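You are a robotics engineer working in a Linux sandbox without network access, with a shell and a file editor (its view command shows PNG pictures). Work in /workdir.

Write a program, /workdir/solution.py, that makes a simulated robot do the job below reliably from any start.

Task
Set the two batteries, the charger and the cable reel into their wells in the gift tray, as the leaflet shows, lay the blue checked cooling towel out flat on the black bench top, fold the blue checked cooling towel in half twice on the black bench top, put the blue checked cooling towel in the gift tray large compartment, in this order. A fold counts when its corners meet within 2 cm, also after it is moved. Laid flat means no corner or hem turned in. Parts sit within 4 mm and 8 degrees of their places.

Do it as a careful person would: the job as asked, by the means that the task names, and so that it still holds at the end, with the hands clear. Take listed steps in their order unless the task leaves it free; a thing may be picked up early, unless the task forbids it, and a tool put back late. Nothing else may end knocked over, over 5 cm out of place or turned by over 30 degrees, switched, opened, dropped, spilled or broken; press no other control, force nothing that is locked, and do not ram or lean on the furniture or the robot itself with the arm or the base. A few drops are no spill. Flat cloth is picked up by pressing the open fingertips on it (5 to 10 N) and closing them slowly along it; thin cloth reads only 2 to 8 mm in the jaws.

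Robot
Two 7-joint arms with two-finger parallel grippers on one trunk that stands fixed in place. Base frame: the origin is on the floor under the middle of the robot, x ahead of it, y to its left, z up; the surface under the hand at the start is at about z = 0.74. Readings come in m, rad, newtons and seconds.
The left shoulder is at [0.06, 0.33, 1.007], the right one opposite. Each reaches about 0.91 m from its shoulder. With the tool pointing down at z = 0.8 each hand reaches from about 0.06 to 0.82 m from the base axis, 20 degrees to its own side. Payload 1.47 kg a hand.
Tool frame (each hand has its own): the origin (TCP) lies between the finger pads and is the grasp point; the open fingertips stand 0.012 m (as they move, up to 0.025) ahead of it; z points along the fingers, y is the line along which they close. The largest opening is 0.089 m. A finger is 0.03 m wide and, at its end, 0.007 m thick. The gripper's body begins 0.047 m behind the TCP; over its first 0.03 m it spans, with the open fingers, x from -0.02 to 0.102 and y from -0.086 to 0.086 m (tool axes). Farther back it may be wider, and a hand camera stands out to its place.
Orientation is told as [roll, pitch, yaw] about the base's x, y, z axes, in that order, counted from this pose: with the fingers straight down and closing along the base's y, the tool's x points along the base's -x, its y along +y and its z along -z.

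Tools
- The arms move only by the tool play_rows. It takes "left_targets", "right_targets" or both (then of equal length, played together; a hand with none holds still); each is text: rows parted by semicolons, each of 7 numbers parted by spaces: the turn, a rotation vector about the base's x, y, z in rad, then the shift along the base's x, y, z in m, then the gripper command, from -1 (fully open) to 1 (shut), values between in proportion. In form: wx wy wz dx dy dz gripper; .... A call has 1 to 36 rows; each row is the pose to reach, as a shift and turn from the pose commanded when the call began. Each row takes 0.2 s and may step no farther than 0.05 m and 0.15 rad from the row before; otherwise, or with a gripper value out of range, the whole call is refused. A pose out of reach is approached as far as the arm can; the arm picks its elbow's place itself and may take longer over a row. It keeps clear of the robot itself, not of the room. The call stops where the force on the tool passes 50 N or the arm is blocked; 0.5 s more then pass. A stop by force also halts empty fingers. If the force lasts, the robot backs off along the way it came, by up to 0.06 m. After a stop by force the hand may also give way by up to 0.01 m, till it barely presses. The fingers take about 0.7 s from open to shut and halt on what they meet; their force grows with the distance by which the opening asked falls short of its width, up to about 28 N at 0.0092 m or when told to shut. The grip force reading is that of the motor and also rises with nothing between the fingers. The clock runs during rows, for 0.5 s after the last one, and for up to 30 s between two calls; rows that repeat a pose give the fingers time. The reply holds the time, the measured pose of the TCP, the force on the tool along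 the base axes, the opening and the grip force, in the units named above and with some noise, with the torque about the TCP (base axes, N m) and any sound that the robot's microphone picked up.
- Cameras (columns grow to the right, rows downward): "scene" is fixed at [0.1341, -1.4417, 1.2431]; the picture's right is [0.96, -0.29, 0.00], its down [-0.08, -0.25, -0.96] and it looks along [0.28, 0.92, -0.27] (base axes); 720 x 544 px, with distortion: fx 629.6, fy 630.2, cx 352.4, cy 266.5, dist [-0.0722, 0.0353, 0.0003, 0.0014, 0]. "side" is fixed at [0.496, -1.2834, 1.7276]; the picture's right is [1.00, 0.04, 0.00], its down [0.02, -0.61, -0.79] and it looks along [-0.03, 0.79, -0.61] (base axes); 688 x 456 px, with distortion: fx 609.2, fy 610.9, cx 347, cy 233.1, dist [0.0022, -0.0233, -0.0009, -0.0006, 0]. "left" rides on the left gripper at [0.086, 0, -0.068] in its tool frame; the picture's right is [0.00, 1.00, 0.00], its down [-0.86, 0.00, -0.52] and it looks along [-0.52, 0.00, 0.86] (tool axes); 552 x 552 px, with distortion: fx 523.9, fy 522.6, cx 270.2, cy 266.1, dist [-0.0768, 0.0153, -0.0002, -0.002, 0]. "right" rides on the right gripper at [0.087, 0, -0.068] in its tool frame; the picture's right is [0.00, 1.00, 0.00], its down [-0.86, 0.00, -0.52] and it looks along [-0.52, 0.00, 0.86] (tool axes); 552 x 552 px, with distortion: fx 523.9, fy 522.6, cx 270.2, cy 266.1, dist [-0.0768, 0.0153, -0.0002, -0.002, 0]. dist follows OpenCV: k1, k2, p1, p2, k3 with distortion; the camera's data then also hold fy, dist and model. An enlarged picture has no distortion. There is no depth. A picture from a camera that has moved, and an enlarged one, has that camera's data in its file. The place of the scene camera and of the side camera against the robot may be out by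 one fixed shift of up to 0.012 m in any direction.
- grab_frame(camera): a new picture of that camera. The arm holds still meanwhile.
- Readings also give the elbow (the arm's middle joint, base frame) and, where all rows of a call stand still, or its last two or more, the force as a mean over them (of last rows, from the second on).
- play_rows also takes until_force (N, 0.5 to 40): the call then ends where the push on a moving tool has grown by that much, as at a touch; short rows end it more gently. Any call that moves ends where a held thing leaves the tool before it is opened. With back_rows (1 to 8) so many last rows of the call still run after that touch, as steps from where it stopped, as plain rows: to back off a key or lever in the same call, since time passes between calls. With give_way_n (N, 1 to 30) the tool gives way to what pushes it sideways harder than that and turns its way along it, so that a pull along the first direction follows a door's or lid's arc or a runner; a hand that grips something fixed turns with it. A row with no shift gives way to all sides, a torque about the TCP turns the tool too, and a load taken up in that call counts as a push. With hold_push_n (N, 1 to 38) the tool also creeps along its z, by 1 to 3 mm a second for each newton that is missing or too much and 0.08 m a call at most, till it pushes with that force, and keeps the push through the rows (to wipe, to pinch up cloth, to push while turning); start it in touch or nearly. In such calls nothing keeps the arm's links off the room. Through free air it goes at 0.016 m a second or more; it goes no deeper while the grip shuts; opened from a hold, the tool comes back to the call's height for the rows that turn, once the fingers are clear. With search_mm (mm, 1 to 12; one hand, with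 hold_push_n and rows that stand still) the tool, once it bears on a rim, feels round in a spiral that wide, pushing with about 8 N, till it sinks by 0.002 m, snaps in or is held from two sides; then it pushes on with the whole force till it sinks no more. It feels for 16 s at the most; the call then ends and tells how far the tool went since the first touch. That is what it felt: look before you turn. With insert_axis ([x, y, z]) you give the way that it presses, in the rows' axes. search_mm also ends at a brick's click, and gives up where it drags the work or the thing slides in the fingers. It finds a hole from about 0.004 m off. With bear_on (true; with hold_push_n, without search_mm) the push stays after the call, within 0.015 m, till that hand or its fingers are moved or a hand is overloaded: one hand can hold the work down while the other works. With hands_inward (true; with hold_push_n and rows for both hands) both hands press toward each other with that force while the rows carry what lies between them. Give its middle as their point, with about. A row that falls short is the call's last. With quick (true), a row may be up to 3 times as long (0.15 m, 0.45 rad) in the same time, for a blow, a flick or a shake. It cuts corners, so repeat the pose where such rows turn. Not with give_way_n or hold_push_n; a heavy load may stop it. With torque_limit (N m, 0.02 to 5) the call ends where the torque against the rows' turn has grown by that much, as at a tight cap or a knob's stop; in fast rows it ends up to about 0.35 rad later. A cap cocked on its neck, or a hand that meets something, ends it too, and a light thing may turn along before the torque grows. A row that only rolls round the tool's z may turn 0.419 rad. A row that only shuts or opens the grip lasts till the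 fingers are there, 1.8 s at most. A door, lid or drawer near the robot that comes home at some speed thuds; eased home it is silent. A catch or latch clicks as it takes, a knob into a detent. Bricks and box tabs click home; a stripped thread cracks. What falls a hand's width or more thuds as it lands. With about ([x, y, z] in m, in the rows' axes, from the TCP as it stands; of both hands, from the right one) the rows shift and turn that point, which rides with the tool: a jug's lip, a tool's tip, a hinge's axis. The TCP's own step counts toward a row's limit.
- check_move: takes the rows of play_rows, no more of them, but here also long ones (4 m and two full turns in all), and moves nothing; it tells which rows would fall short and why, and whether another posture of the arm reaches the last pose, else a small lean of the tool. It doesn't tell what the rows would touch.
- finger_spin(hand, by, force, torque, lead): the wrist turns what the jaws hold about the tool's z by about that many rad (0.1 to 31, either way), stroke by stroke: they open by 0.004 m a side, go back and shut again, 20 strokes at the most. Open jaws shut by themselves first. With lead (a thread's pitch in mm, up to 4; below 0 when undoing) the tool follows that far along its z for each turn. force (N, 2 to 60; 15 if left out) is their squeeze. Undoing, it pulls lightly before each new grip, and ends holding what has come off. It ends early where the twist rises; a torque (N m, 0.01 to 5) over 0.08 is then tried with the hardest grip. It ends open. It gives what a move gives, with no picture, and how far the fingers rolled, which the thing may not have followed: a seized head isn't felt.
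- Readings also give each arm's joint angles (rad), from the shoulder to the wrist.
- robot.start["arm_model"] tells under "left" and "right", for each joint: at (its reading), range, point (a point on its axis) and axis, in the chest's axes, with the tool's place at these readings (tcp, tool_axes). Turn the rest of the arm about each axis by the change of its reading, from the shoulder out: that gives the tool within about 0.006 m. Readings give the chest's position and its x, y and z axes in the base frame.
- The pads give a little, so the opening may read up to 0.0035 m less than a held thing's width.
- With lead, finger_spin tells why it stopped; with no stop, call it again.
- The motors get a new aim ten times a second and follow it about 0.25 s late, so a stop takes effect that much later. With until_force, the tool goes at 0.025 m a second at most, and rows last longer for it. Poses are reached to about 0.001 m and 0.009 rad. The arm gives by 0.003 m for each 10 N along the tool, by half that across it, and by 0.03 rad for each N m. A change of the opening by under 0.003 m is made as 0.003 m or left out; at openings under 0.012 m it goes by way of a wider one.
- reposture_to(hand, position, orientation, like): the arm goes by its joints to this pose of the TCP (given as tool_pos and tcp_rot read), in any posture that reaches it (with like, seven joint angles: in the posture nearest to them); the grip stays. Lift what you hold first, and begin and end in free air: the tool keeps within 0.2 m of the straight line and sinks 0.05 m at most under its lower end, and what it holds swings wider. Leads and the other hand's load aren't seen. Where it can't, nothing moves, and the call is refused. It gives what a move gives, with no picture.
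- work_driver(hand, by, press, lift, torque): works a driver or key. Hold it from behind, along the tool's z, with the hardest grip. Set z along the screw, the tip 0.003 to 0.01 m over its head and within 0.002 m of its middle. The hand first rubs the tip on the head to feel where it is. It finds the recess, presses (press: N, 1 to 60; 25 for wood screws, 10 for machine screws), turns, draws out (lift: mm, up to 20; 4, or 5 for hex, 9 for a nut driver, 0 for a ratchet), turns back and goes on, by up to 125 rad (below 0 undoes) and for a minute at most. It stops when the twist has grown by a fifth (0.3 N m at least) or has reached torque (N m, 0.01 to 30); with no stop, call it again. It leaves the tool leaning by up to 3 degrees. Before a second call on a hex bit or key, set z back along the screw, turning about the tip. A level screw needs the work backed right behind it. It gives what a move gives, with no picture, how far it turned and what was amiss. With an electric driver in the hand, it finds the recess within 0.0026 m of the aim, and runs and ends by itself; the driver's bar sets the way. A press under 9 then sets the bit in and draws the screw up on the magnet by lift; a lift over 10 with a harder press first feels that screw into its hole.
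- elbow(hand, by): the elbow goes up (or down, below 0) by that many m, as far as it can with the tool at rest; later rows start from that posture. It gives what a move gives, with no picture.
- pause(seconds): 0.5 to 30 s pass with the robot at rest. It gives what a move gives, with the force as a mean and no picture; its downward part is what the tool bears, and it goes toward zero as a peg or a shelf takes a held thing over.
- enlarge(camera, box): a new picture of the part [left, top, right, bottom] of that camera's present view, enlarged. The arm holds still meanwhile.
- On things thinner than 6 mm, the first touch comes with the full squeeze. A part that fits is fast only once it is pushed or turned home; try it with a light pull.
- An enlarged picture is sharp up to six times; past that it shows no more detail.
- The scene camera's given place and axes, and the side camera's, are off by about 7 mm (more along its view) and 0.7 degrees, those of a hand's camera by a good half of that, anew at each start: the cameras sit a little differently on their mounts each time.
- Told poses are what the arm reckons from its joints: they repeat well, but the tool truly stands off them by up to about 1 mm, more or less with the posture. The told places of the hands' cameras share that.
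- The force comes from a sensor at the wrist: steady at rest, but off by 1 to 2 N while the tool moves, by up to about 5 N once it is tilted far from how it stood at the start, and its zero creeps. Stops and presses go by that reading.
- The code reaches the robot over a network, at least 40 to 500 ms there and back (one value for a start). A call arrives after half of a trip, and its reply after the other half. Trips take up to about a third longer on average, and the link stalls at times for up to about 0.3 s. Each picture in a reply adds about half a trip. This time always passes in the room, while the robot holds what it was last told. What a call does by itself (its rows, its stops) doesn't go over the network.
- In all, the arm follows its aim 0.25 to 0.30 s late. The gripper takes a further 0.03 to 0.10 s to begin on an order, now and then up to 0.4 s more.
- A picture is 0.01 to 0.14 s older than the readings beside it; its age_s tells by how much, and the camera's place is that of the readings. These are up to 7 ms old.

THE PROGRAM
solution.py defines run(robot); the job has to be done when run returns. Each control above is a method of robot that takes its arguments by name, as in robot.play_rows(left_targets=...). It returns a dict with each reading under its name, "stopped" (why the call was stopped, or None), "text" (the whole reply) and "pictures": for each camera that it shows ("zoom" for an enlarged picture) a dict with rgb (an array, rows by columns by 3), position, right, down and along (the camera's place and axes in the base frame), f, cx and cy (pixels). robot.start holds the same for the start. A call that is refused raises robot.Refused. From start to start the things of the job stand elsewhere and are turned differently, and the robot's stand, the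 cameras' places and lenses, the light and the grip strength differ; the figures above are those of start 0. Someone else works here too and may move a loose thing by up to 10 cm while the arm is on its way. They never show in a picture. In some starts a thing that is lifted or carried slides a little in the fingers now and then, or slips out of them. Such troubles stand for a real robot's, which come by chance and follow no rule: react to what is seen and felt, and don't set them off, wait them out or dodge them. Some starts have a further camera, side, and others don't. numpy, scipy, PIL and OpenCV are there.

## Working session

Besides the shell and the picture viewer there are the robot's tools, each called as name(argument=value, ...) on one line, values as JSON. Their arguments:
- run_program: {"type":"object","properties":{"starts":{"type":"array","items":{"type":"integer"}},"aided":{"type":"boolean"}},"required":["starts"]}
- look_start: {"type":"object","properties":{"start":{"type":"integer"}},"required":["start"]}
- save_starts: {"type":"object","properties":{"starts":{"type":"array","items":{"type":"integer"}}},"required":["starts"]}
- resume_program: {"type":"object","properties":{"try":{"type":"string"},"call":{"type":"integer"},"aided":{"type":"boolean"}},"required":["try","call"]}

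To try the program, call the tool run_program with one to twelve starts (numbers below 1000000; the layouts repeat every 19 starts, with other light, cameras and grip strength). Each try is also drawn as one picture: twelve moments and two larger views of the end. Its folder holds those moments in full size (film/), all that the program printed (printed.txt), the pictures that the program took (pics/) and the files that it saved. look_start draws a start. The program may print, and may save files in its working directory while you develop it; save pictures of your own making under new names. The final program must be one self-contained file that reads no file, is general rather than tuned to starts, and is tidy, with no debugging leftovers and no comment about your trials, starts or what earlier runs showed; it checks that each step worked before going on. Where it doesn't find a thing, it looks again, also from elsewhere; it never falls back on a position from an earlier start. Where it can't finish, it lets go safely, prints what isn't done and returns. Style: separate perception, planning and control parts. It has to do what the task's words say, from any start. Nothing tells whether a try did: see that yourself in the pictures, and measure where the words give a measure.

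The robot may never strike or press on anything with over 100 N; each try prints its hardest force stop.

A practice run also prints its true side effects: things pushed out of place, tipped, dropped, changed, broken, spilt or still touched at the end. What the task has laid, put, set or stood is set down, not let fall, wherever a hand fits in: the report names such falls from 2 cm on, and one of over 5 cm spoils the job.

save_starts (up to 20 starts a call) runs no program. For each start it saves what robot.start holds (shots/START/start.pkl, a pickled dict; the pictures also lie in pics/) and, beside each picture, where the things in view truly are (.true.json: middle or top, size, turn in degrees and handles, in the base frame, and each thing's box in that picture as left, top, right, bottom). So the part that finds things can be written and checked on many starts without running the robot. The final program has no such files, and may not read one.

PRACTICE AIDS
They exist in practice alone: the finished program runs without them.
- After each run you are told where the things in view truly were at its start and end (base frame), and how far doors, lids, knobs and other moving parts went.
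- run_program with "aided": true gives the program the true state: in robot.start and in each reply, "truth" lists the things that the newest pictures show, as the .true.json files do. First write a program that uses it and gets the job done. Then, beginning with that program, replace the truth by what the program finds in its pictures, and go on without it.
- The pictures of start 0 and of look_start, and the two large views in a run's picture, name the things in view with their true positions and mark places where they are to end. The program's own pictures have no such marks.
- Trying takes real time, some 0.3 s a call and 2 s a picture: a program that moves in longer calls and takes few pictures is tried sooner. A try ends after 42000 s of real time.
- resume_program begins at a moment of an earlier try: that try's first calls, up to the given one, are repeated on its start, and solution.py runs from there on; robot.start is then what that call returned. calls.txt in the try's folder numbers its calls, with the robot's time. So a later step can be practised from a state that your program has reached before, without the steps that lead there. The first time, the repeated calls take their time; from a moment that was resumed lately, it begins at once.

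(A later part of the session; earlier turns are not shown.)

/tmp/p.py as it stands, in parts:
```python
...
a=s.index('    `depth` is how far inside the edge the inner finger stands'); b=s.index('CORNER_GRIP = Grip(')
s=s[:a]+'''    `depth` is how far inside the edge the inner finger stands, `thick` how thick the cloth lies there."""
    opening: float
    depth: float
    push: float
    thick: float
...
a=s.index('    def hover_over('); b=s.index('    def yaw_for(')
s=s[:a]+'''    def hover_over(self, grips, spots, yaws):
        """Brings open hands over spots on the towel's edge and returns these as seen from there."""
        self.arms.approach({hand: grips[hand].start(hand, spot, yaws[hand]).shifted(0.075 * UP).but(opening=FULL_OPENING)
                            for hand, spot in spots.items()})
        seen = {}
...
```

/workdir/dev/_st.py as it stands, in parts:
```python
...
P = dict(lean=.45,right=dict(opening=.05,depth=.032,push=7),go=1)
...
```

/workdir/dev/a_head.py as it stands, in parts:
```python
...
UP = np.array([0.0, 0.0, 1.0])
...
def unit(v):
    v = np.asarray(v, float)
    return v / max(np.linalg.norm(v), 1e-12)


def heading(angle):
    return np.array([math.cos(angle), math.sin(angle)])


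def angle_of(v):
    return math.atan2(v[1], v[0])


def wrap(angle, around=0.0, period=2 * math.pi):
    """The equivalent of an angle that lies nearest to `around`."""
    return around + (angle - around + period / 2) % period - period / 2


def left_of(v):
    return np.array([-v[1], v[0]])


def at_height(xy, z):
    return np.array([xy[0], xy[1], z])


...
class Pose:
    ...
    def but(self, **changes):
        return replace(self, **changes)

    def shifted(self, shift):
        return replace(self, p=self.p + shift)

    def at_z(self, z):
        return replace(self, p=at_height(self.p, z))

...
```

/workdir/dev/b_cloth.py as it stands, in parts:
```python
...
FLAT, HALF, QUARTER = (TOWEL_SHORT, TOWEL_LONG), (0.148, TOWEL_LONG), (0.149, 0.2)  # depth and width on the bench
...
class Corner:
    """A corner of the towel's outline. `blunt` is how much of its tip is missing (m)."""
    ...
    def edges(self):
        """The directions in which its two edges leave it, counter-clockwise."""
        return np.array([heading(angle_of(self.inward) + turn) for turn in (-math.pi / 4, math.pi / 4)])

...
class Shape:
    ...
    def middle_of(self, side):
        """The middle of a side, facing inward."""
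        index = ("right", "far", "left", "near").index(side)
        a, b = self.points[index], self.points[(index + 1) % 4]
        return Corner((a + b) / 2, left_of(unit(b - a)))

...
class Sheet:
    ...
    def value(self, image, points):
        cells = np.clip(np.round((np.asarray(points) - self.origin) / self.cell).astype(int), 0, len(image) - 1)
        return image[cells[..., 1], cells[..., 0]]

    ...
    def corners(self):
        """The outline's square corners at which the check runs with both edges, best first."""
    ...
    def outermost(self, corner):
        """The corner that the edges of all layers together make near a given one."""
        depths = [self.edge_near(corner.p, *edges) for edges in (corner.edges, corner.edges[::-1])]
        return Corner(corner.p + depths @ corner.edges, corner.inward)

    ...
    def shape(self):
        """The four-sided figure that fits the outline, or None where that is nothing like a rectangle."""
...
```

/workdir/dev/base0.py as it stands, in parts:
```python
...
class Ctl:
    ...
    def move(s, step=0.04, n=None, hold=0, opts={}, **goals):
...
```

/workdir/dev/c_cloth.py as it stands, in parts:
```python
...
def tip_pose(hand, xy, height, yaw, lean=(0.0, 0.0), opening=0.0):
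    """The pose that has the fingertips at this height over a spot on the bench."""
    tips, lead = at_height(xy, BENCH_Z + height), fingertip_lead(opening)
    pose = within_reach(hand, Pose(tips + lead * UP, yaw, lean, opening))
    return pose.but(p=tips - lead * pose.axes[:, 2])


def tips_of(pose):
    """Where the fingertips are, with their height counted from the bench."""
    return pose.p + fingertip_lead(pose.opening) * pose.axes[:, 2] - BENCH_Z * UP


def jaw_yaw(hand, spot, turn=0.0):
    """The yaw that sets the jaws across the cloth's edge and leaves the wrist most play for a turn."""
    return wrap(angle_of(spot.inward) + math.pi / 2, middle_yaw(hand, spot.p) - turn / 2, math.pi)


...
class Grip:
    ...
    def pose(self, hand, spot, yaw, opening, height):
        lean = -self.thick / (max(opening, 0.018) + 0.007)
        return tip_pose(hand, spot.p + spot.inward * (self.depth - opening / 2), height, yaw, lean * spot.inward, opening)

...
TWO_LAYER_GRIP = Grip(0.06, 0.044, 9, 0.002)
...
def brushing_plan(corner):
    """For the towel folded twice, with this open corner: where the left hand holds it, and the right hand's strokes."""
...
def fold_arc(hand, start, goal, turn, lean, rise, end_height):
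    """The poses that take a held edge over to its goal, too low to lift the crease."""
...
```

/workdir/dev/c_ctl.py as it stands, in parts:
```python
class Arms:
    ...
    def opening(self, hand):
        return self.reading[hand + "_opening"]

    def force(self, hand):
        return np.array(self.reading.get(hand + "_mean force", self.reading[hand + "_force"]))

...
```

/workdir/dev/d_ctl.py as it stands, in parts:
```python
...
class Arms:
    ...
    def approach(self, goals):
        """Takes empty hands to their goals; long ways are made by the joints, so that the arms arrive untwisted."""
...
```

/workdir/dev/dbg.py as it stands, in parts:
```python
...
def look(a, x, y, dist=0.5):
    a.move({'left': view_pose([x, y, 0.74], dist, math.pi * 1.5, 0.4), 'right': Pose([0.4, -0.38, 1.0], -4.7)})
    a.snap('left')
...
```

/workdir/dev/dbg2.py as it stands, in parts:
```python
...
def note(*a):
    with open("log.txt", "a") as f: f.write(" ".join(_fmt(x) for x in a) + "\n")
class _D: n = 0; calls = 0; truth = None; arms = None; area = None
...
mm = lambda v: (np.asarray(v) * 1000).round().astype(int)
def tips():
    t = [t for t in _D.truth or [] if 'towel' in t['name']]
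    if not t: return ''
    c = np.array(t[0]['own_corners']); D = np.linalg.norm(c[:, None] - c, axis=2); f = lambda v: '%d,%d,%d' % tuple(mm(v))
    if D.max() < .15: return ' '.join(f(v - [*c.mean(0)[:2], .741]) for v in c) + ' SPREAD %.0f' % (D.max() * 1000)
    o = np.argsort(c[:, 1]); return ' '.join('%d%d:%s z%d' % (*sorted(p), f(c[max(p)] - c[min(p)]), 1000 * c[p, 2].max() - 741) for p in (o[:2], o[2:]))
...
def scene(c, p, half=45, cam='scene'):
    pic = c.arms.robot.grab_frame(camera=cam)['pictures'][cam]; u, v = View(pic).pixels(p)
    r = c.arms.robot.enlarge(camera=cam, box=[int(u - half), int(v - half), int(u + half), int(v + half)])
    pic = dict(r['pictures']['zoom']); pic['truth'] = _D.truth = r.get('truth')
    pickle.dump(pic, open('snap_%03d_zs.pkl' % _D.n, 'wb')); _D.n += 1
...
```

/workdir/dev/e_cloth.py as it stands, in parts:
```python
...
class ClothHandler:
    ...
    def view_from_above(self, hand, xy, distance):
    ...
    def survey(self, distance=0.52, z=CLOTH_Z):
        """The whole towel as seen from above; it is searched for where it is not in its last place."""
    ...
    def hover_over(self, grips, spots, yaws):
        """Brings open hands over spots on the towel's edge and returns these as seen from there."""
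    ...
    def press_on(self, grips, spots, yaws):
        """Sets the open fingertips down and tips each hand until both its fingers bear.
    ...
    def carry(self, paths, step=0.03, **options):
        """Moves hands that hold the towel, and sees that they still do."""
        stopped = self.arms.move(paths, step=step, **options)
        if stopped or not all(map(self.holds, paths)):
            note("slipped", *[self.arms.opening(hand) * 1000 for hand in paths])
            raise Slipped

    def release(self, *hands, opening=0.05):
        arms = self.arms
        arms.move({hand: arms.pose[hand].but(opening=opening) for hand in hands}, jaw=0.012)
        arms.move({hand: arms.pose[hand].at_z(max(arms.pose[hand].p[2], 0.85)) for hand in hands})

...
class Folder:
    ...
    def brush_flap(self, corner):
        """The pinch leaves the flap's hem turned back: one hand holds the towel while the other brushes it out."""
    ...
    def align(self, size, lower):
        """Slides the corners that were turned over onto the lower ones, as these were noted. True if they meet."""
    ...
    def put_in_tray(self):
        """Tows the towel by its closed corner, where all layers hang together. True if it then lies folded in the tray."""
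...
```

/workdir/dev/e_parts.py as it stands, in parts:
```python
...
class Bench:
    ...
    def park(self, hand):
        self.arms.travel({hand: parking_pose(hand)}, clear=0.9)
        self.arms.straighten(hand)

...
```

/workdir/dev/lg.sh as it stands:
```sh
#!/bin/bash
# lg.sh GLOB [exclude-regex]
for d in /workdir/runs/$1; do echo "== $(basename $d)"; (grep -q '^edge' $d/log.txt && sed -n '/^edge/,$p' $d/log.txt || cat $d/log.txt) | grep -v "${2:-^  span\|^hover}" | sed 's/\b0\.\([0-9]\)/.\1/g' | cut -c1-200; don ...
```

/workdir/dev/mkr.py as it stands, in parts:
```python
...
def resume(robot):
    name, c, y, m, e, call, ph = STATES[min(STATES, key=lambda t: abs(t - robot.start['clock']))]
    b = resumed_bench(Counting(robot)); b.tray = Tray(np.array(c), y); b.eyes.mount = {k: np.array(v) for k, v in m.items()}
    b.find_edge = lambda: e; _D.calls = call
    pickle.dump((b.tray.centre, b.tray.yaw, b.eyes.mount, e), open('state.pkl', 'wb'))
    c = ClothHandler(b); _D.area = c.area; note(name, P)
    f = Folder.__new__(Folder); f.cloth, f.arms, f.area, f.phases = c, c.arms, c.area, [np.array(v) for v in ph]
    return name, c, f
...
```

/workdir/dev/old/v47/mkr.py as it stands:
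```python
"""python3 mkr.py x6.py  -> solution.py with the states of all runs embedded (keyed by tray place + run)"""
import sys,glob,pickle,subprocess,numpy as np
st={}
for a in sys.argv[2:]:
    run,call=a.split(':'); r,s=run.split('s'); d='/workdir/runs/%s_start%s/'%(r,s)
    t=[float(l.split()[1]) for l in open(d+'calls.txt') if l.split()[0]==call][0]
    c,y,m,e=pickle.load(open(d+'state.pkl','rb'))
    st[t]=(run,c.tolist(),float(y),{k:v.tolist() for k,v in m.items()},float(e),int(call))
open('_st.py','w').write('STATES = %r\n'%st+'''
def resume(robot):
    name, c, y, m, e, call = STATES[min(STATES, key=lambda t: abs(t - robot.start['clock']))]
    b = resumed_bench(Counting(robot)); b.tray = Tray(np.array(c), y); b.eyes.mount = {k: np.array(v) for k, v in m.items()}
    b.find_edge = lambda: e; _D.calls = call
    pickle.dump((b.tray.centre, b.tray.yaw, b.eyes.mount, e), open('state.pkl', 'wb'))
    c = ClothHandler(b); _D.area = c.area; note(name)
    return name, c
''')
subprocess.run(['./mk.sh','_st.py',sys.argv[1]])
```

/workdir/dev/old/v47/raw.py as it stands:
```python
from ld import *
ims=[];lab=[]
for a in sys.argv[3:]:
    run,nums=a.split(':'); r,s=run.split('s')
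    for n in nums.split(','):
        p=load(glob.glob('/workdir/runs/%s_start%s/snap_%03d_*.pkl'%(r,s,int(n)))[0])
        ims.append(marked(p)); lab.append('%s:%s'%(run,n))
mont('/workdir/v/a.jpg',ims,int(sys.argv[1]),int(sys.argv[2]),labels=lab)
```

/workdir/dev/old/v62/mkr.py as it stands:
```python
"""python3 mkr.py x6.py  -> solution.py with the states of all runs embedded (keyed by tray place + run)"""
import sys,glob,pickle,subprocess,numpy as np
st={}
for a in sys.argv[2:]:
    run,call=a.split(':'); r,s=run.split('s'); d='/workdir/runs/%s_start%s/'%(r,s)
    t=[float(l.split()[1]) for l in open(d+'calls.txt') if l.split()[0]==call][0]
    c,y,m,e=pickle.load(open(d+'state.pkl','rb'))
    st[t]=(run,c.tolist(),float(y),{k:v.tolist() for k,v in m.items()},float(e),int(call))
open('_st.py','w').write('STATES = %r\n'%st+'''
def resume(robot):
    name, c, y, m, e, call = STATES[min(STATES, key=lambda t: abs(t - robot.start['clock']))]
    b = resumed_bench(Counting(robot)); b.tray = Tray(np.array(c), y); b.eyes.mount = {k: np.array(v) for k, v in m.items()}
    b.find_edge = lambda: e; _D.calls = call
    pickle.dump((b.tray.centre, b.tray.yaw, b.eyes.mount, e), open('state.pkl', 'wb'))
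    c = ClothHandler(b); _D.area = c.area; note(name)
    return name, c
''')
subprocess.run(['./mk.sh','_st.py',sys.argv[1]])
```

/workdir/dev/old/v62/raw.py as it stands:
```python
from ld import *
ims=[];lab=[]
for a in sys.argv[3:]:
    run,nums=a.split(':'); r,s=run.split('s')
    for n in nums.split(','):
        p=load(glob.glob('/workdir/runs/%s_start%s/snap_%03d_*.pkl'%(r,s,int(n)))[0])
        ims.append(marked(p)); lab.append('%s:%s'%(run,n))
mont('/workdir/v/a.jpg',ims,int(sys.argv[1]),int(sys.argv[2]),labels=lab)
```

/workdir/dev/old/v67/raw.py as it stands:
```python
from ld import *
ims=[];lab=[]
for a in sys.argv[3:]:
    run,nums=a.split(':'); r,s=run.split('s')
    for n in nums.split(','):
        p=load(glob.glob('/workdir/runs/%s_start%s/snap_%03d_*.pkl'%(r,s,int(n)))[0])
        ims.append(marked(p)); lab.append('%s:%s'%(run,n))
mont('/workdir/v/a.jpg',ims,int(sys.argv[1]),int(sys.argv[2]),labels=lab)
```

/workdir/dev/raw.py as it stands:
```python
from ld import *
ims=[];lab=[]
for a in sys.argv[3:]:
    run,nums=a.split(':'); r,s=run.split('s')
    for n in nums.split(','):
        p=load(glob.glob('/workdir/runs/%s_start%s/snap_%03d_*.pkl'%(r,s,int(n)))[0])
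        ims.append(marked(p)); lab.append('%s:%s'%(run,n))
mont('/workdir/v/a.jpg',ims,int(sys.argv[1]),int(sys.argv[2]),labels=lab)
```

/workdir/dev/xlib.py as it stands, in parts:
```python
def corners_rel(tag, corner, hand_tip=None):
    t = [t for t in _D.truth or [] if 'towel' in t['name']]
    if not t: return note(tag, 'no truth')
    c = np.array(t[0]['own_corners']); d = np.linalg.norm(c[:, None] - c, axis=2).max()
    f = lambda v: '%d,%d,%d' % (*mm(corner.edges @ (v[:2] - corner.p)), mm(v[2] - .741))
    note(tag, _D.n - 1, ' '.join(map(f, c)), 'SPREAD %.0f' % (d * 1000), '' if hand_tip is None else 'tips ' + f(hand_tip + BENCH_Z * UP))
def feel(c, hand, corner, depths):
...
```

View /workdir/v/a.jpg

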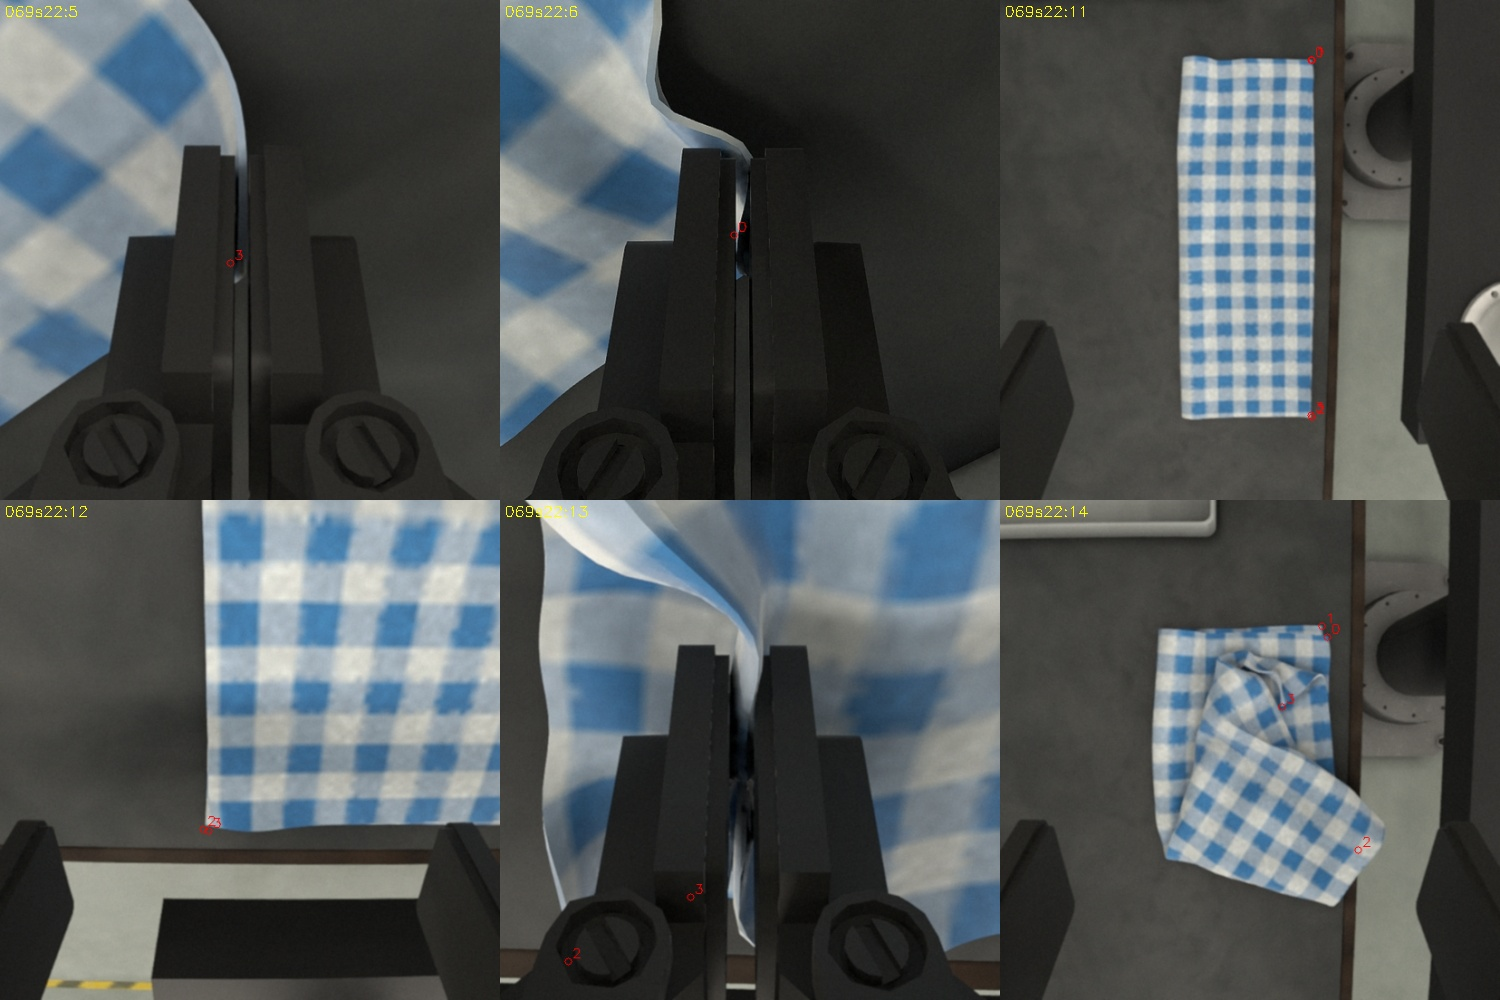

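```bash
cd /workdir/runs; for d in 048_* 05[4-5]* 06*; do awk -v d=$d '/^== fold_across|^hover left.*\[0. 0.\] 0.000 0.000/{f=1;s=""} f&&/touch/{s=s" "$2" "$3" "$4" "$5} f&&/^pinched/{s=s" P"$2} f&&/^survey|^released/{print d, s, "|", $0; f=0}' $d/log.txt; done 2>/dev/null | sed 's/\b0\.\([0-9]\)/.\1/g; s/\([0-9]\.[0-9]\)[0-9]*/\1/g' | cut -c1-190
```

```text
048_start19  (.800 1.6 6.0 44.5) (1.4 1.7 7.3 29.4) (2.2 1.3 6.5 33.5) (3.0 1.1 7.3 2.1) P3.2 | survey 82 call 654 .442 None [[.359,.242,.741],[.451,.446,.755],[.427,.157,.748],[.546,.018,.7
048_start19  (.800 1.6 6.0 36.9) (1.4 1.4 7.1 34.0) (2.2 .948 7.1 12.6) (2.4 .954 7.4 3.2) P4.1 | survey 84 call 678 .414 None [[.54,.128,.746],[.52,.013,.751],[.377,.265,.758],[.449,.446,.7
048_start19  (.800 1.4 6.3 30.4) (1.4 1.3 8.2 20.7) (1.9 1.2 7.4 22.7) (2.6 1.0 7.7 9.1) P2.3 | survey 94 call 789 .423 None [[.415,.446,.756],[.475,.171,.755],[.39,-.041,.741],[.407,.101,.7
048_start20  (.800 7.6 5.9 30.5) (1.4 7.1 6.3 22.3) (2.0 7.0 6.8 25.2) (2.7 6.3 6.8 24.5) (3.5 6.2 6.6 26.6) (4.5 5.8 6.7 25.4) (5.4 4.9 6.7 31.0) P0.0 | survey 37 call 164 .236 None [[.494,
048_start20  (.800 4.4 5.2 25.1) (1.4 3.4 5.8 23.9) (2.0 1.6 6.1 28.0) (2.8 1.6 7.1 3.3) P3.9 | survey 39 call 188 .370 None [[.577,.395,.748],[.534,.204,.749],[.449,-.074,.753],[.589,.094,.
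048_start20  (.800 1.6 5.9 42.6) (1.4 1.7 7.1 21.1) (2.0 1.2 7.0 19.9) (2.5 1.2 7.1 5.4) P2.8 | survey 42 call 215 .471 None [[.568,.396,.75],[.554,.197,.741],[.401,-.064,.752],[.631,.039,.7
048_start20  (2.0 .968 8.4 -.077) P7.1 | survey 55 call 356 .259 ([148. 197. 151. 205.] 1 (5 0 3 5)) [[.387,-.069,.741],[.397,-.07,.742],[.397,-.069,.749],[.39,-.072,.746]] .260 spread 13
048_start21  (2.0 1.3 8.7 2.5) P3.2 | survey 47 call 263 .258 ([147. 200. 149. 203.] 1 (4 1 3 0)) [[.406,-.072,.747],[.411,-.076,.748],[.419,-.056,.759],[.42,-.078,.754]] .260 spread 24
048_start23  (2.0 .772 11.1 6.8) P3.9 | survey 47 call 261 .258 ([148. 199. 150. 201.] 4 (6 0 0 1)) [[.295,.032,.742],[.296,.028,.741],[.316,.036,.754],[.313,.022,.749]] .260 spread 25
048_start24  (2.0 1.3 10.2 5.8) P6.5 | survey 56 call 363 .257 ([149. 195. 151. 202.] 3 (6 1 3 1)) [[.319,.037,.749],[.322,.026,.75],[.307,.032,.744],[.316,.027,.743]] .260 spread 17
048_start25  (2.0 .672 11.9 -3.7) P2.8 | survey 48 call 267 .257 ([147. 198. 152. 202.] 2 (7 0 8 6)) [[.306,.026,.745],[.319,.02,.741],[.336,.042,.756],[.313,.025,.762]] .260 spread 36
048_start25  (2.0 .870 7.8 7.3) P6.4 | survey 74 call 521 .260 ([148. 196. 152. 206.] 4 (11 0 2 2)) [[.293,.05,.741],[.309,.04,.741],[.301,.062,.754],[.307,.045,.759]] .260 spread 27
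048_start26  (2.0 .570 10.7 5.5) P2.8 | survey 49 call 267 .298 ([137. 197. 183. 245.] 20 (6 0 2 21)) [[.251,.03,.742],[.266,.019,.749],[.228,.174,.741],[.266,.023,.75]] .290 
048_start26  (.800 4.3 4.3 43.2) (1.4 3.9 7.0 31.8) (2.2 3.7 6.0 30.9) (3.0 3.2 7.1 30.1) (3.9 3.0 6.3 32.7) (4.9 2.6 7.0 30.0) (6.0 2.9 7.3 -12.4) P2.8 | survey 55 call 322 .389 None [[.366
048_start26  (.800 1.8 6.7 40.0) (1.4 1.8 6.6 26.8) (2.2 1.3 7.0 9.0) P5.6 | survey 58 call 348 .430 None [[.36,.036,.746],[.495,.127,.759],[.441,.476,.754],[.504,.223,.745]] .440 
048_start26  (2.0 .774 9.1 3.4) P4.0 | survey 84 call 639 .253 ([153. 192. 147. 201.] 2 (4 1 7 3)) [[.271,.009,.743],[.276,.019,.752],[.276,.017,.763],[.307,.041,.77]] .250 spread 55
061_start25  (2.0 .588 10.1 1.2) P3.6 | survey 4 call 285 .257 ([149. 197. 150. 199.] 2 (5 1 2 0)) -10,-2,4 -3,-8,0 14,13,26 -2,-3,13 SPREAD 37
062_start21  (2.0 1.4 7.6 -18.0) P3.2 | survey 4 call 281 .259 ([145. 200. 151. 203.] 1 (2 1 1 0)) -9,-3,6 -5,-5,6 9,15,17 5,-6,10 SPREAD 27
063_start21  (2.0 .984 8.4 -6.4) P4.0 | survey 47 call 276 .261 ([147. 202. 150. 203.] 2 (2 2 2 0)) -6,-5,3 -8,-7,0 11,14,20 3,-3,14 SPREAD 35
063_start22  (2.0 1.0 10.8 4.2) P6.4 | survey 46 call 255 .251 ([146. 192. 152. 197.] 3 (3 1 3 0)) -13,-8,1 -6,-12,0 -1,26,26 19,-5,28 SPREAD 46
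063_start25  (.800 2.4 5.9 47.8) (1.4 2.3 6.7 30.0) (2.2 1.7 6.8 31.3) (3.0 1.6 6.9 34.0) (3.9 1.3 7.1 -3.5) P3.2 | survey 51 call 317 .411 None [[.508,.272,.745],[.495,.23,.753],[.455,.417,
063_start26  (2.0 .586 11.0 5.3) P3.2 | survey 59 call 384 .258 ([146. 184. 159. 208.] 9 (11 0 4 6)) 12,13,19 8,-20,0 -16,11,3 -3,-4,8 SPREAD 39
063_start26  (2.0 .688 10.4 -4.1) P3.6 | survey 85 call 691 .258 ([147. 200. 149. 203.] 2 (5 0 1 0)) 1,12,34 30,11,3 -15,-11,10 -16,-11,8 SPREAD 50
064_start22  (2.0 1.0 11.3 -1.7) P7.2 | survey 5 call 264 .261 ([150. 200. 152. 201.] 3 (3 2 1 1)) -5,-9,1 1,-9,0 -2,18,33 5,0,9 SPREAD 43
065_start22  (2.0 1.4 6.3 -6.3) | survey 10 call 268 .299 ([137. 200. 189. 248.] 60 (0 2 2 24)) 01:6,0,0 z0 23:61,-158,8 z7
069_start22  (2.0 .886 12.4 2.4) P3.6 | survey 14 call 278 .297 ([137. 190. 187. 255.] 60 (0 2 6 20)) 01:5,-9,-1 z1 23:62,-115,-14 z28
```

```bash
cd /workdir/dev; cat > x19.py <<'EOF'
def run(robot):
    name, c, f = resume(robot); a = c.arms
    sheet = f.sheet = c.sheet(c.eyes.look('left'), .743); shape = sheet.shape; c.last_seen = shape.middle
    corner = sheet.outermost(shape.corners[0])
    for rep, v in enumerate(P['tries']):
        grip = replace(TWO_LAYER_GRIP, **v.get('grip', {}))
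        spot = shape.middle_of('left'); spot = replace(spot, p=spot.p - v.get('off', .012) * corner.edges[0]); spots = {'left': spot}; yaws = {'left': jaw_yaw('left', spot)}
        if not rep: c.hover_over({'left': grip}, spots, yaws)
        g = c.press_on({'left': grip}, spots, yaws)['left']
        g = replace(g, thick=g.thick + v.get('more', 0))
        h = tips_of(a.pose['left'])[2]
        rows = [g.pose('left', spot, yaws['left'], o, h + 0.0005 * (o - g.opening) / g.opening) for o in np.linspace(g.opening, .01 + g.thick, v.get('rows', 6) + 1)[1:]]
        a.move({'left': rows}, hold_push_n=g.push); note('closed', tips_of(a.pose['left'])[2] * 1000, a.force('left'))
        a.move({'left': a.pose['left'].shifted(.002 * UP)}); a.move({'left': a.pose['left'].but(opening=0.)}); note('pinched', a.opening('left') * 1000)
        low = a.pose['left']
        a.move({'left': tip_pose('left', tips_of(low) + at_height(spot.inward * .003, 0), .02, low.yaw)})
        s = c.sheet(c.eyes.look('left'))
        pts = spot.p + np.array([[d, l] for d in np.arange(.004, .016, .002) for l in np.arange(-.008, .009, .002)]) @ np.array([spot.inward, left_of(spot.inward)])
        left = s.value(s.mask, pts).mean(); note('left behind', _D.n - 1, left, s.value(s.known, pts).mean(), tips())
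        if left < .5: break
        a.move({'left': low}); a.move({'left': [g.pose('left', spot, yaws['left'], o, .004) for o in np.linspace(.012, g.opening, 5)]})
EOF
python3 mkr.py x19.py 'tries=[dict(),dict()]' 069s22:258:063s22
```

```text
(no output)
```

resume_program(try="069_start22", call=258, aided=true)

```text
start 22: the program ran to its end; ended at 512 s after 13 calls; force stops 0; side effects: gt towel is still touched; picture: runs/070_start22/film.png
truly, at the start (base frame, m): gift battery middle [0.286, -0.175, 0.749], turned 32.0 degrees; gift battery middle [0.322, -0.037, 0.749], turned 176.0 degrees; charger middle [0.314, -0.354, 0.751], turned 91.0 degrees; cable reel middle [0.31, 0.077, 0.749], turned -21.0 degrees; blue checked cooling towel middle [0.591, 0.446, 0.757], its own corners [[0.529, 0.506, 0.741], [0.492, 0.44, 0.741], [0.719, 0.453, 0.742], [0.753, 0.472, 0.741]], 29% lying open; black bench top top [0.62, 0.13, 0.74], turned 90.0 degrees; gift tray large compartment top [0.51, -0.141, 0.744], turned -90.0 degrees; gift tray middle [0.51, -0.19, 0.755], turned -90.0 degrees
truly, at the end (base frame, m): gift battery middle [0.458, -0.29, 0.753], turned 0.0 degrees; gift battery middle [0.416, -0.291, 0.753], turned 0.0 degrees; charger middle [0.518, -0.29, 0.755], turned -89.0 degrees; cable reel middle [0.59, -0.29, 0.753], turned -56.0 degrees; blue checked cooling towel middle [0.36, 0.23, 0.746], its own corners [[0.294, 0.04, 0.742], [0.296, 0.031, 0.741], [0.318, 0.4, 0.774], [0.319, 0.395, 0.795]], 46% lying open; black bench top top [0.62, 0.13, 0.74], turned 90.0 degrees; gift tray large compartment top [0.51, -0.141, 0.744], turned -90.0 degrees
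```

```bash
cd /workdir/dev; ./lg.sh "$(ls ../runs | tail -1)" '^  span'
```

```text
== 070_start22
069s22 {'tries': [{}, {}]}
hover left 1 [.354 .427] [0. 0.] .000 .000
  touch (2.000 .986 12.210 5.036)
closed 1.431 [.4 2.6 4.3]
pinched 4.000
left behind 2 .000 1.000 01:2,-9,-1 z1 23:1,-5,21 z54
```

```bash
cd /workdir/dev; cat >> x19.py <<'EOF'
    if left < .5 and P.get('go'):
        target = shape.middle_of('right'); target = replace(target, p=target.p - v.get('off', .012) * corner.edges[0])
        turn = wrap(angle_of(-target.inward) - angle_of(spot.inward))
        c.carry({"left": fold_arc("left", low, target.p + (grip.depth + 0.004) * target.inward, turn, -0.3 * target.inward, 0.09, 0.02)}, step=0.025)
        c.release("left", opening=0.04); c.last_seen = (shape.middle + target.p) / 2
        f.sheet = c.survey(0.4); corners_rel('released', corner)
        f.brush_flap(corner); note(f.align(QUARTER, [corner])); corners_rel('aligned', corner)
        c.bench.park('right'); feel(c, 'left', f.sheet.outermost(f.sheet.shape.corners[0]), [.015, .03, .045, .08])
        if P['go'] > 1: note(f.put_in_tray())
EOF
python3 mkr.py x19.py 'tries=[dict(more=-.0012),dict(more=.0003),dict(more=.0003)],go=2'
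```

```text
(no output)
```

resume_program(try="069_start22", call=258, aided=true)

```text
start 22: the program ran to its end; ended at 786 s after 147 calls; force stops 0; side effects: none; picture: runs/071_start22/film.png
truly, at the start (base frame, m): gift battery middle [0.286, -0.175, 0.749], turned 32.0 degrees; gift battery middle [0.322, -0.037, 0.749], turned 176.0 degrees; charger middle [0.314, -0.354, 0.751], turned 91.0 degrees; cable reel middle [0.31, 0.077, 0.749], turned -21.0 degrees; blue checked cooling towel middle [0.591, 0.446, 0.757], its own corners [[0.529, 0.506, 0.741], [0.492, 0.44, 0.741], [0.719, 0.453, 0.742], [0.753, 0.472, 0.741]], 29% lying open; black bench top top [0.62, 0.13, 0.74], turned 90.0 degrees; gift tray large compartment top [0.51, -0.141, 0.744], turned -90.0 degrees; gift tray middle [0.51, -0.19, 0.755], turned -90.0 degrees
truly, at the end (base frame, m): gift battery middle [0.458, -0.29, 0.753], turned 0.0 degrees; gift battery middle [0.416, -0.291, 0.753], turned 0.0 degrees; charger middle [0.518, -0.29, 0.755], turned -89.0 degrees; cable reel middle [0.59, -0.29, 0.753], turned -56.0 degrees; blue checked cooling towel middle [0.524, -0.116, 0.75], its own corners [[0.462, -0.045, 0.75], [0.46, -0.047, 0.746], [0.448, -0.095, 0.751], [0.453, -0.044, 0.754]], 24% lying open; black bench top top [0.62, 0.13, 0.74], turned 90.0 degrees; gift tray large compartment top [0.51, -0.141, 0.744], turned -90.0 degrees; gift tray middle [0.51, -0.19, 0.755], turned -90.0 degrees; leaflet middle [0.849, -0.127, 0.873], turned -93.0 degrees
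```

```bash
cd /workdir/dev; ./lg.sh "$(ls ../runs | tail -1)" '^  span'
```

```text
== 071_start22
069s22 {'tries': [{'more': -.0012}, {'more': .0003}, {'more': .0003}], 'go': 2}
hover left 1 [.353 .427] [0. 0.] .000 .000
  touch (2.000 .986 12.430 1.357)
closed 2.098 [-1.1  3.8  8.2]
pinched 4.000
left behind 2 .000 1.000 01:3,-7,-1 z1 23:-6,2,5 z36
survey 3 call 279 .261 ([147. 193. 156. 206.] 5 (1 3 2 3)) -6,1,1 -2,-5,0 8,14,13 1,-10,14 SPREAD 25
released 3 -1,13,1 3,7,0 13,26,13 6,2,14 SPREAD 25 
survey 4 call 305 .251 ([148. 193. 148. 202.] 2 (5 4 3 0)) -21,3,1 -17,-4,0 55,9,8 -17,-10,8 SPREAD 77
align ([-15 -25] .341)
  press (6.200 [-.2   .27  1.56])
  slid (6.571 [-.4  1.3  3. ])
survey 5 call 314 .254 ([151. 194. 150. 200.] 3 (5 9 1 2)) -17,7,1 -13,1,0 48,3,7 -19,-10,4 SPREAD 68
align ([18  6] 1.166)
  press (5.489 [-.8   .21  1.95])
  slid (5.170 [.4 1.5 3.9])
survey 6 call 323 .253 ([149. 196. 150. 198.] 3 (4 10 1 2)) -22,6,1 -18,0,0 58,7,6 -20,-12,4 SPREAD 80
align ([14 10] 1.323)
  press (4.785 [-.41 -.12  .61])
  slid (4.270 [.3 2.3 4.7])
survey 7 call 332 .247 ([146. 200. 149. 189.] 2 (3 12 0 1)) -22,3,1 -20,-4,0 60,8,7 -17,-7,8 SPREAD 82
align ([7 4] 1.259)
  press (4.500 [-.04 -.24  .68])
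  slid (3.871 [.8 2.  4.8])
survey 8 call 341 .245 ([147. 200. 149. 186.] 2 (4 13 0 1)) -24,1,1 -22,-5,0 60,8,9 -15,-6,8 SPREAD 85
align ([2 2] 1.203)
True
aligned 8 1,12,1 3,6,0 85,19,9 10,5,8 SPREAD 85 
feel 15:4.0/3.5(3.8) 30:4.5/4.2(3.5) 45:4.1/3.6(3.8) 80:4.2/3.7(3.5)
== tow [.438 .221] .917
hover right 11 [.438 .221] [-1.269 -5.   ] .000 1.210
  touch (4.000 2.113 5.390 -22.409)
pinched 6.000
gripped 12 [ -39 -137   -5]
packed 13 (([ .527 -.137] 2.930 .198 .151) [-.085 -.038] [.119 .144]) [[.453,-.045,.746],[.449,-.045,.745],[.448,-.134,.753],[.443,-.047,.752]] .250 spread 89
align tray 14 [10 47] .605 5,23,5 1,23,4 0,-66,12 -5,21,11 SPREAD 89
  press (13.606 [-.33 -.2   2.31])
  slid (13.992 [-.3 -1.8  1.6])
align tray 15 [-7  2] .587 6,12,8 3,10,4 -4,-35,10 -5,14,11 SPREAD 49
  press (10.985 [-.16 -.77  1.24])
  slid (10.715 [ 1.3 -1.6  2.9])
align tray 16 [-5  1] .510 6,13,9 4,11,5 -8,-37,10 -3,14,13 SPREAD 52
True
```

```bash
cd /workdir/dev; cat t16.py; python3 t16.py 3 500 .13 071s22:3,4,8
```

```text
"""t16.py COLS SIZE HALF run:snaps  -> plan view round the towel (x up, y left), true corners marked"""
from env import *
ims=[];lab=[]; half=float(sys.argv[3])
for a in sys.argv[4:]:
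    run,nums=a.split(':'); r,s=run.split('s')
    for n in nums.split(','):
        n,_,k=n.partition('/')
        p=load(glob.glob('/workdir/runs/%s_start%s/snap_%03d_*.pkl'%(r,s,int(n)))[0]); v=View(p,p['mount']); t=tw(p)
        C=np.array(t['own_corners']); c=C[[int(q) for q in k]].mean(0) if k else np.array(t['centre'])
        N=int(sys.argv[2]); g=(np.arange(N)-N/2)*2*half/N; X,Y=np.meshgrid(c[0]-g,c[1]-g,indexing='ij')
        im=np.clip(v.sample(np.dstack([X,Y,np.full(X.shape,.745)]))[...,::-1],0,255).astype(np.uint8).copy()
        for i,q in enumerate(v.on_level(v.pixels(C),.745)):
            q=tuple(int(u) for u in ((c[:2]-q)*N/2/half+N/2)[::-1]); cv2.circle(im,q,3,(0,0,255),1); cv2.putText(im,'%d'%i,(q[0]+3,q[1]+12),0,.4,(0,255,255),1)
        ims.append(im); lab.append('%s:%s'%(run,n))
mont('/workdir/v/a.jpg',ims,int(sys.argv[1]),int(sys.argv[2]),labels=lab)
```

View /workdir/v/a.jpg

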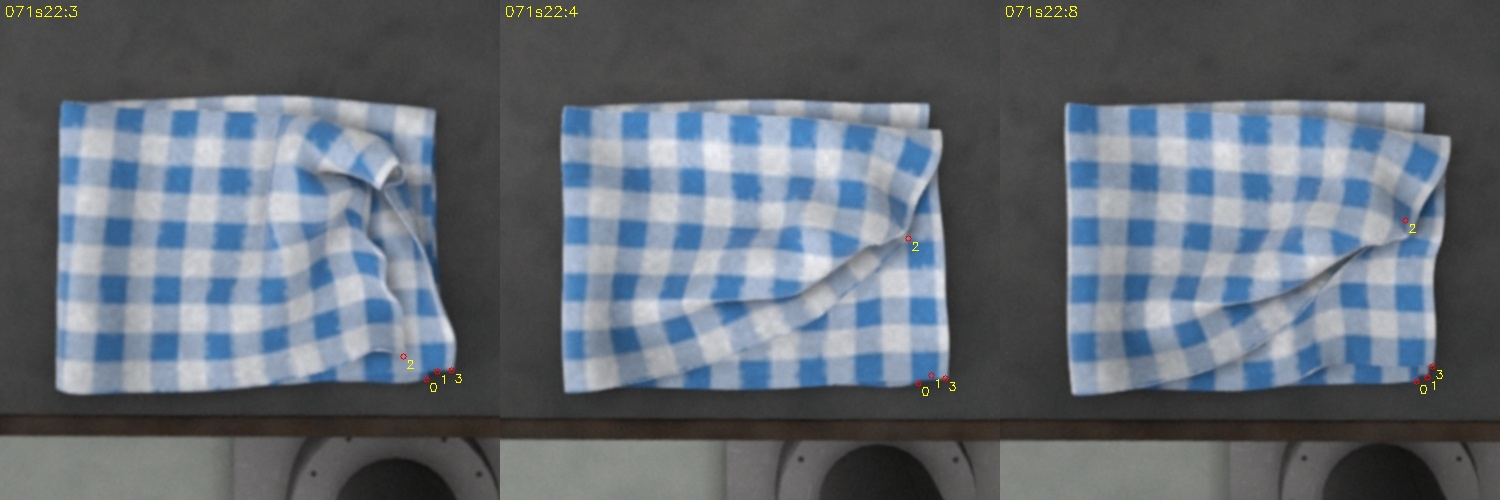

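```bash
cd /workdir/dev
cat > x20.py <<'EOF'
def oblique(c, hand, corner, tag):
    a = c.arms; p = corner.p + .06 * corner.edges[0] + .03 * corner.edges[1]
    c.view_from_above(hand, p, .26); corners_rel(tag, corner)
def run(robot):
    name, c, f = resume(robot); a = c.arms
    c.eyes.look('left'); C = np.array([t for t in _D.truth if 'towel' in t['name']][0]['own_corners'])
    sheet = f.sheet = c.sheet(c.eyes.look('left'), .744); c.last_seen = sheet.shape.middle
    corner = Corner(np.array([.290, .026]), heading(math.pi / 4))
    hold, strokes = brushing_plan(corner)
    def S(tag): scene(c, at_height(corner.p + [.06, .04], .75), 38); corners_rel(tag, corner)
    S('start')
    a.approach({"left": hold.shifted(0.05 * UP)}); a.move({"left": hold}, step=0.012); a.move({"left": hold}, settle=3, hold_push_n=6, bear_on=True)
    S('held')
    for start, end in strokes:
        yaw = jaw_yaw('right', Corner(end, unit(start - end))); first = tip_pose('right', start, .007, yaw)
        a.approach({'right': first.shifted(0.035 * UP)}); a.move({'right': first}, step=0.012)
        a.move({'right': tip_pose('right', (start + end) / 2, .007, yaw)}, step=0.005, until_force=5); S('mid')
        a.move({'right': tip_pose('right', end, .007, yaw)}, step=0.005, until_force=5); S('end')
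        a.move({'right': a.pose['right'].at_z(0.84)}); S('up')
EOF
python3 mkr.py x20.py '' 071s22:279:063s22
```

```text
(no output)
```

resume_program(try="071_start22", call=279, aided=true)

```text
start 22: the program ran to its end; ended at 588 s after 46 calls; force stops 0; side effects: gt towel is still touched; picture: runs/072_start22/film.png
truly, at the start (base frame, m): gift battery middle [0.286, -0.175, 0.749], turned 32.0 degrees; gift battery middle [0.322, -0.037, 0.749], turned 176.0 degrees; charger middle [0.314, -0.354, 0.751], turned 91.0 degrees; cable reel middle [0.31, 0.077, 0.749], turned -21.0 degrees; blue checked cooling towel middle [0.591, 0.446, 0.757], its own corners [[0.529, 0.506, 0.741], [0.492, 0.44, 0.741], [0.719, 0.453, 0.742], [0.753, 0.472, 0.741]], 29% lying open; black bench top top [0.62, 0.13, 0.74], turned 90.0 degrees; gift tray large compartment top [0.51, -0.141, 0.744], turned -90.0 degrees; gift tray middle [0.51, -0.19, 0.755], turned -90.0 degrees
truly, at the end (base frame, m): gift battery middle [0.458, -0.29, 0.753], turned 0.0 degrees; gift battery middle [0.416, -0.291, 0.753], turned 0.0 degrees; charger middle [0.518, -0.29, 0.755], turned -89.0 degrees; cable reel middle [0.59, -0.29, 0.753], turned -56.0 degrees; blue checked cooling towel middle [0.36, 0.125, 0.744], its own corners [[0.292, 0.04, 0.742], [0.296, 0.033, 0.741], [0.294, 0.032, 0.747], [0.294, 0.026, 0.745]], 25% lying open; black bench top top [0.62, 0.13, 0.74], turned 90.0 degrees; gift tray large compartment top [0.51, -0.141, 0.744], turned -90.0 degrees; gift tray middle [0.51, -0.19, 0.755], turned -90.0 degrees
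```

```bash
cd /workdir/dev; ./lg.sh "$(ls ../runs | tail -1)" '^  span'; python3 raw.py 4 400 072s22:2,3,4,5,6,7,8,9,10,11,12
```

```text
== 072_start22
071s22 {}
start 2 2,13,1 6,7,0 16,26,13 9,2,14 SPREAD 25 
held 3 2,13,1 6,6,0 16,26,13 9,2,14 SPREAD 26 
mid 4 2,13,1 6,6,0 -2,20,8 9,-2,6 SPREAD 25 
end 5 2,13,1 6,6,0 -2,17,11 9,-2,6 SPREAD 23 
up 6 2,13,1 6,6,0 19,16,18 9,-2,6 SPREAD 24 
mid 7 2,14,1 6,7,0 49,12,8 6,0,7 SPREAD 48 
end 8 2,14,1 6,7,0 47,12,8 5,1,7 SPREAD 46 
up 9 2,14,1 6,7,0 47,12,8 5,1,7 SPREAD 46 
mid 10 2,13,2 6,6,0 6,6,6 4,0,6 SPREAD 14 
end 11 2,14,1 6,7,0 4,6,6 4,0,4 SPREAD 14 
up 12 2,14,1 6,7,0 4,6,6 4,0,4 SPREAD 14 
```

View /workdir/v/a.jpg

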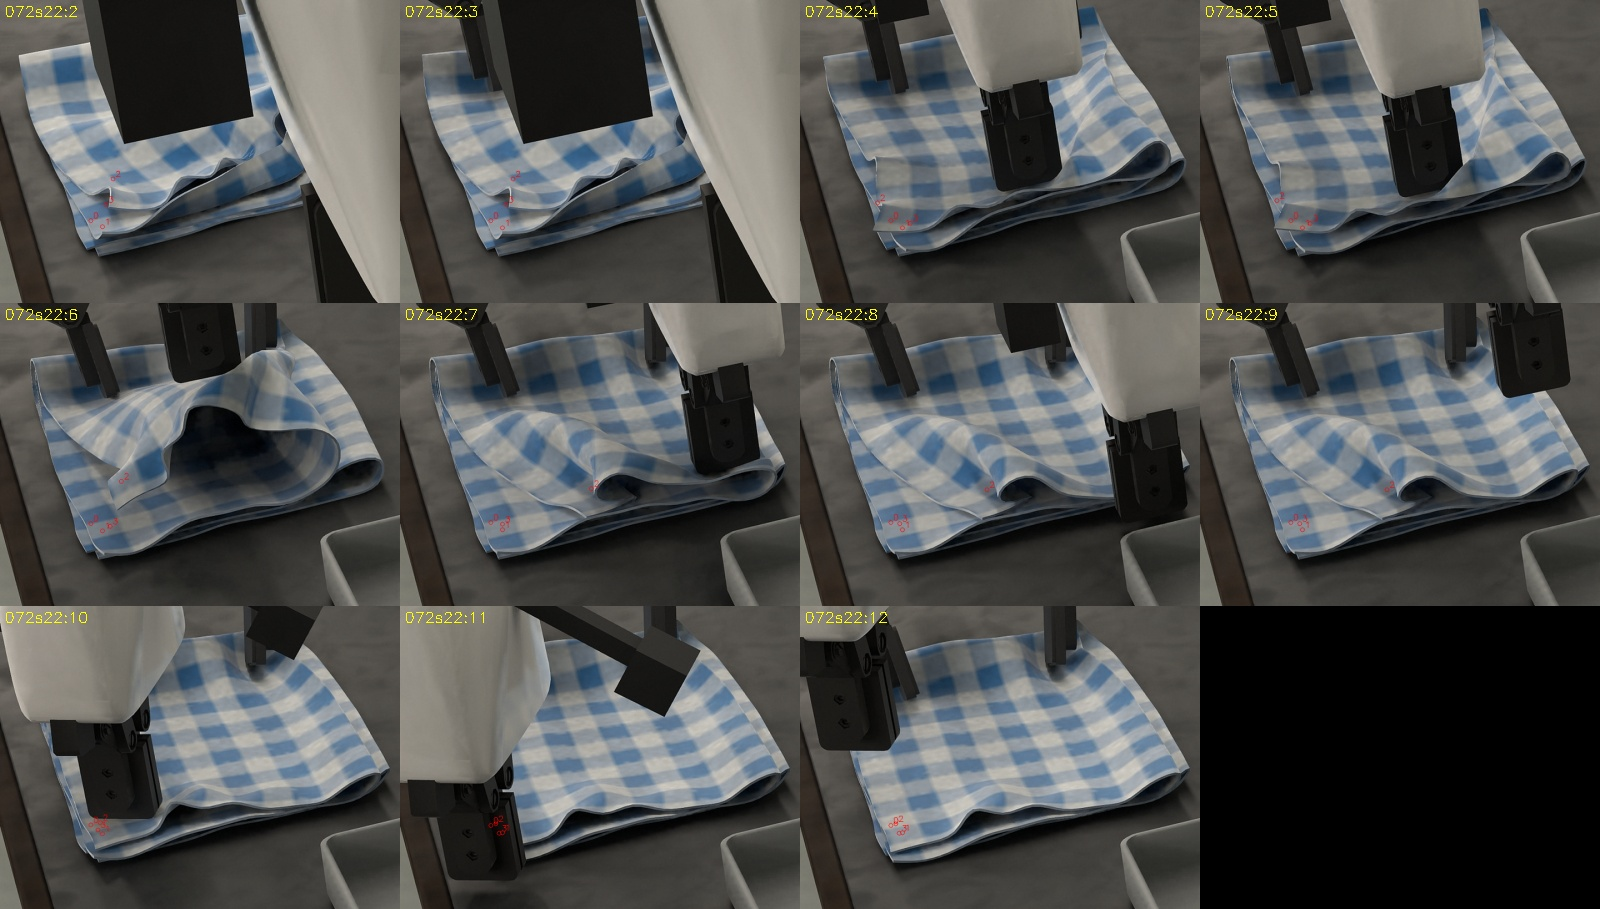

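```bash
cd /workdir/dev
python3 - <<'EOF'
s=open('x20.py').read()
s=s.replace("first = tip_pose('right', start, .007, yaw)","gap, o = P.get('gap', .007), P.get('o', .016); first = tip_pose('right', start, gap, yaw, opening=o)")
s=s.replace("""        a.move({'right': tip_pose('right', (start + end) / 2, .007, yaw)}, step=0.005, until_force=5); S('mid')
        a.move({'right': tip_pose('right', end, .007, yaw)}, step=0.005, until_force=5); S('end')
""","""        r = a.move({'right': tip_pose('right', end, gap, yaw, opening=o)}, step=0.005, until_force=5); S('end'); note(bool(r), mm(tips_of(a.pose['right'])[:2] - end), a.force('right'))
""").replace("    S('held')\n","")
open('x20.py','w').write(s)
EOF
python3 mkr.py x20.py 'o=.016'
```

```text
(no output)
```

resume_program(try="071_start22", call=279, aided=true)

```text
start 22: the program ran to its end; ended at 581 s after 35 calls; force stops 0; side effects: gt towel is still touched; picture: runs/073_start22/film.png
truly, at the start (base frame, m): gift battery middle [0.286, -0.175, 0.749], turned 32.0 degrees; gift battery middle [0.322, -0.037, 0.749], turned 176.0 degrees; charger middle [0.314, -0.354, 0.751], turned 91.0 degrees; cable reel middle [0.31, 0.077, 0.749], turned -21.0 degrees; blue checked cooling towel middle [0.591, 0.446, 0.757], its own corners [[0.529, 0.506, 0.741], [0.492, 0.44, 0.741], [0.719, 0.453, 0.742], [0.753, 0.472, 0.741]], 29% lying open; black bench top top [0.62, 0.13, 0.74], turned 90.0 degrees; gift tray large compartment top [0.51, -0.141, 0.744], turned -90.0 degrees; gift tray middle [0.51, -0.19, 0.755], turned -90.0 degrees
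truly, at the end (base frame, m): gift battery middle [0.458, -0.29, 0.753], turned 0.0 degrees; gift battery middle [0.416, -0.291, 0.753], turned 0.0 degrees; charger middle [0.518, -0.29, 0.755], turned -89.0 degrees; cable reel middle [0.59, -0.29, 0.753], turned -56.0 degrees; blue checked cooling towel middle [0.36, 0.129, 0.744], its own corners [[0.292, 0.039, 0.742], [0.296, 0.033, 0.741], [0.288, 0.042, 0.745], [0.296, 0.025, 0.749]], 26% lying open; black bench top top [0.62, 0.13, 0.74], turned 90.0 degrees; gift tray large compartment top [0.51, -0.141, 0.744], turned -90.0 degrees; gift tray middle [0.51, -0.19, 0.755], turned -90.0 degrees
```

```bash
cd /workdir/dev; R=$(ls ../runs | tail -1); ./lg.sh "$R" '^  span'; python3 raw.py 3 400 ${R:0:3}s22:3,4,5,6,7,8
```

```text
== 073_start22
071s22 {'o': .016}
start 2 2,13,1 6,7,0 16,26,13 9,2,14 SPREAD 25 
end 3 2,13,1 6,7,0 6,20,9 9,-2,6 SPREAD 22 
False [1 0] [ 0.  -.8  .3]
up 4 2,13,1 6,7,0 6,20,9 9,-1,7 SPREAD 21 
end 5 2,13,1 6,7,0 -1,22,8 7,-1,7 SPREAD 24 
False [0 0] [ .1 -.6 -.1]
up 6 2,13,1 6,7,0 -1,22,8 7,-1,7 SPREAD 24 
end 7 2,13,1 6,7,0 -2,16,5 6,-1,5 SPREAD 19 
False [0 1] [ .2 -.5  .2]
up 8 2,13,1 6,7,0 -2,16,4 6,-1,8 SPREAD 19 
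```

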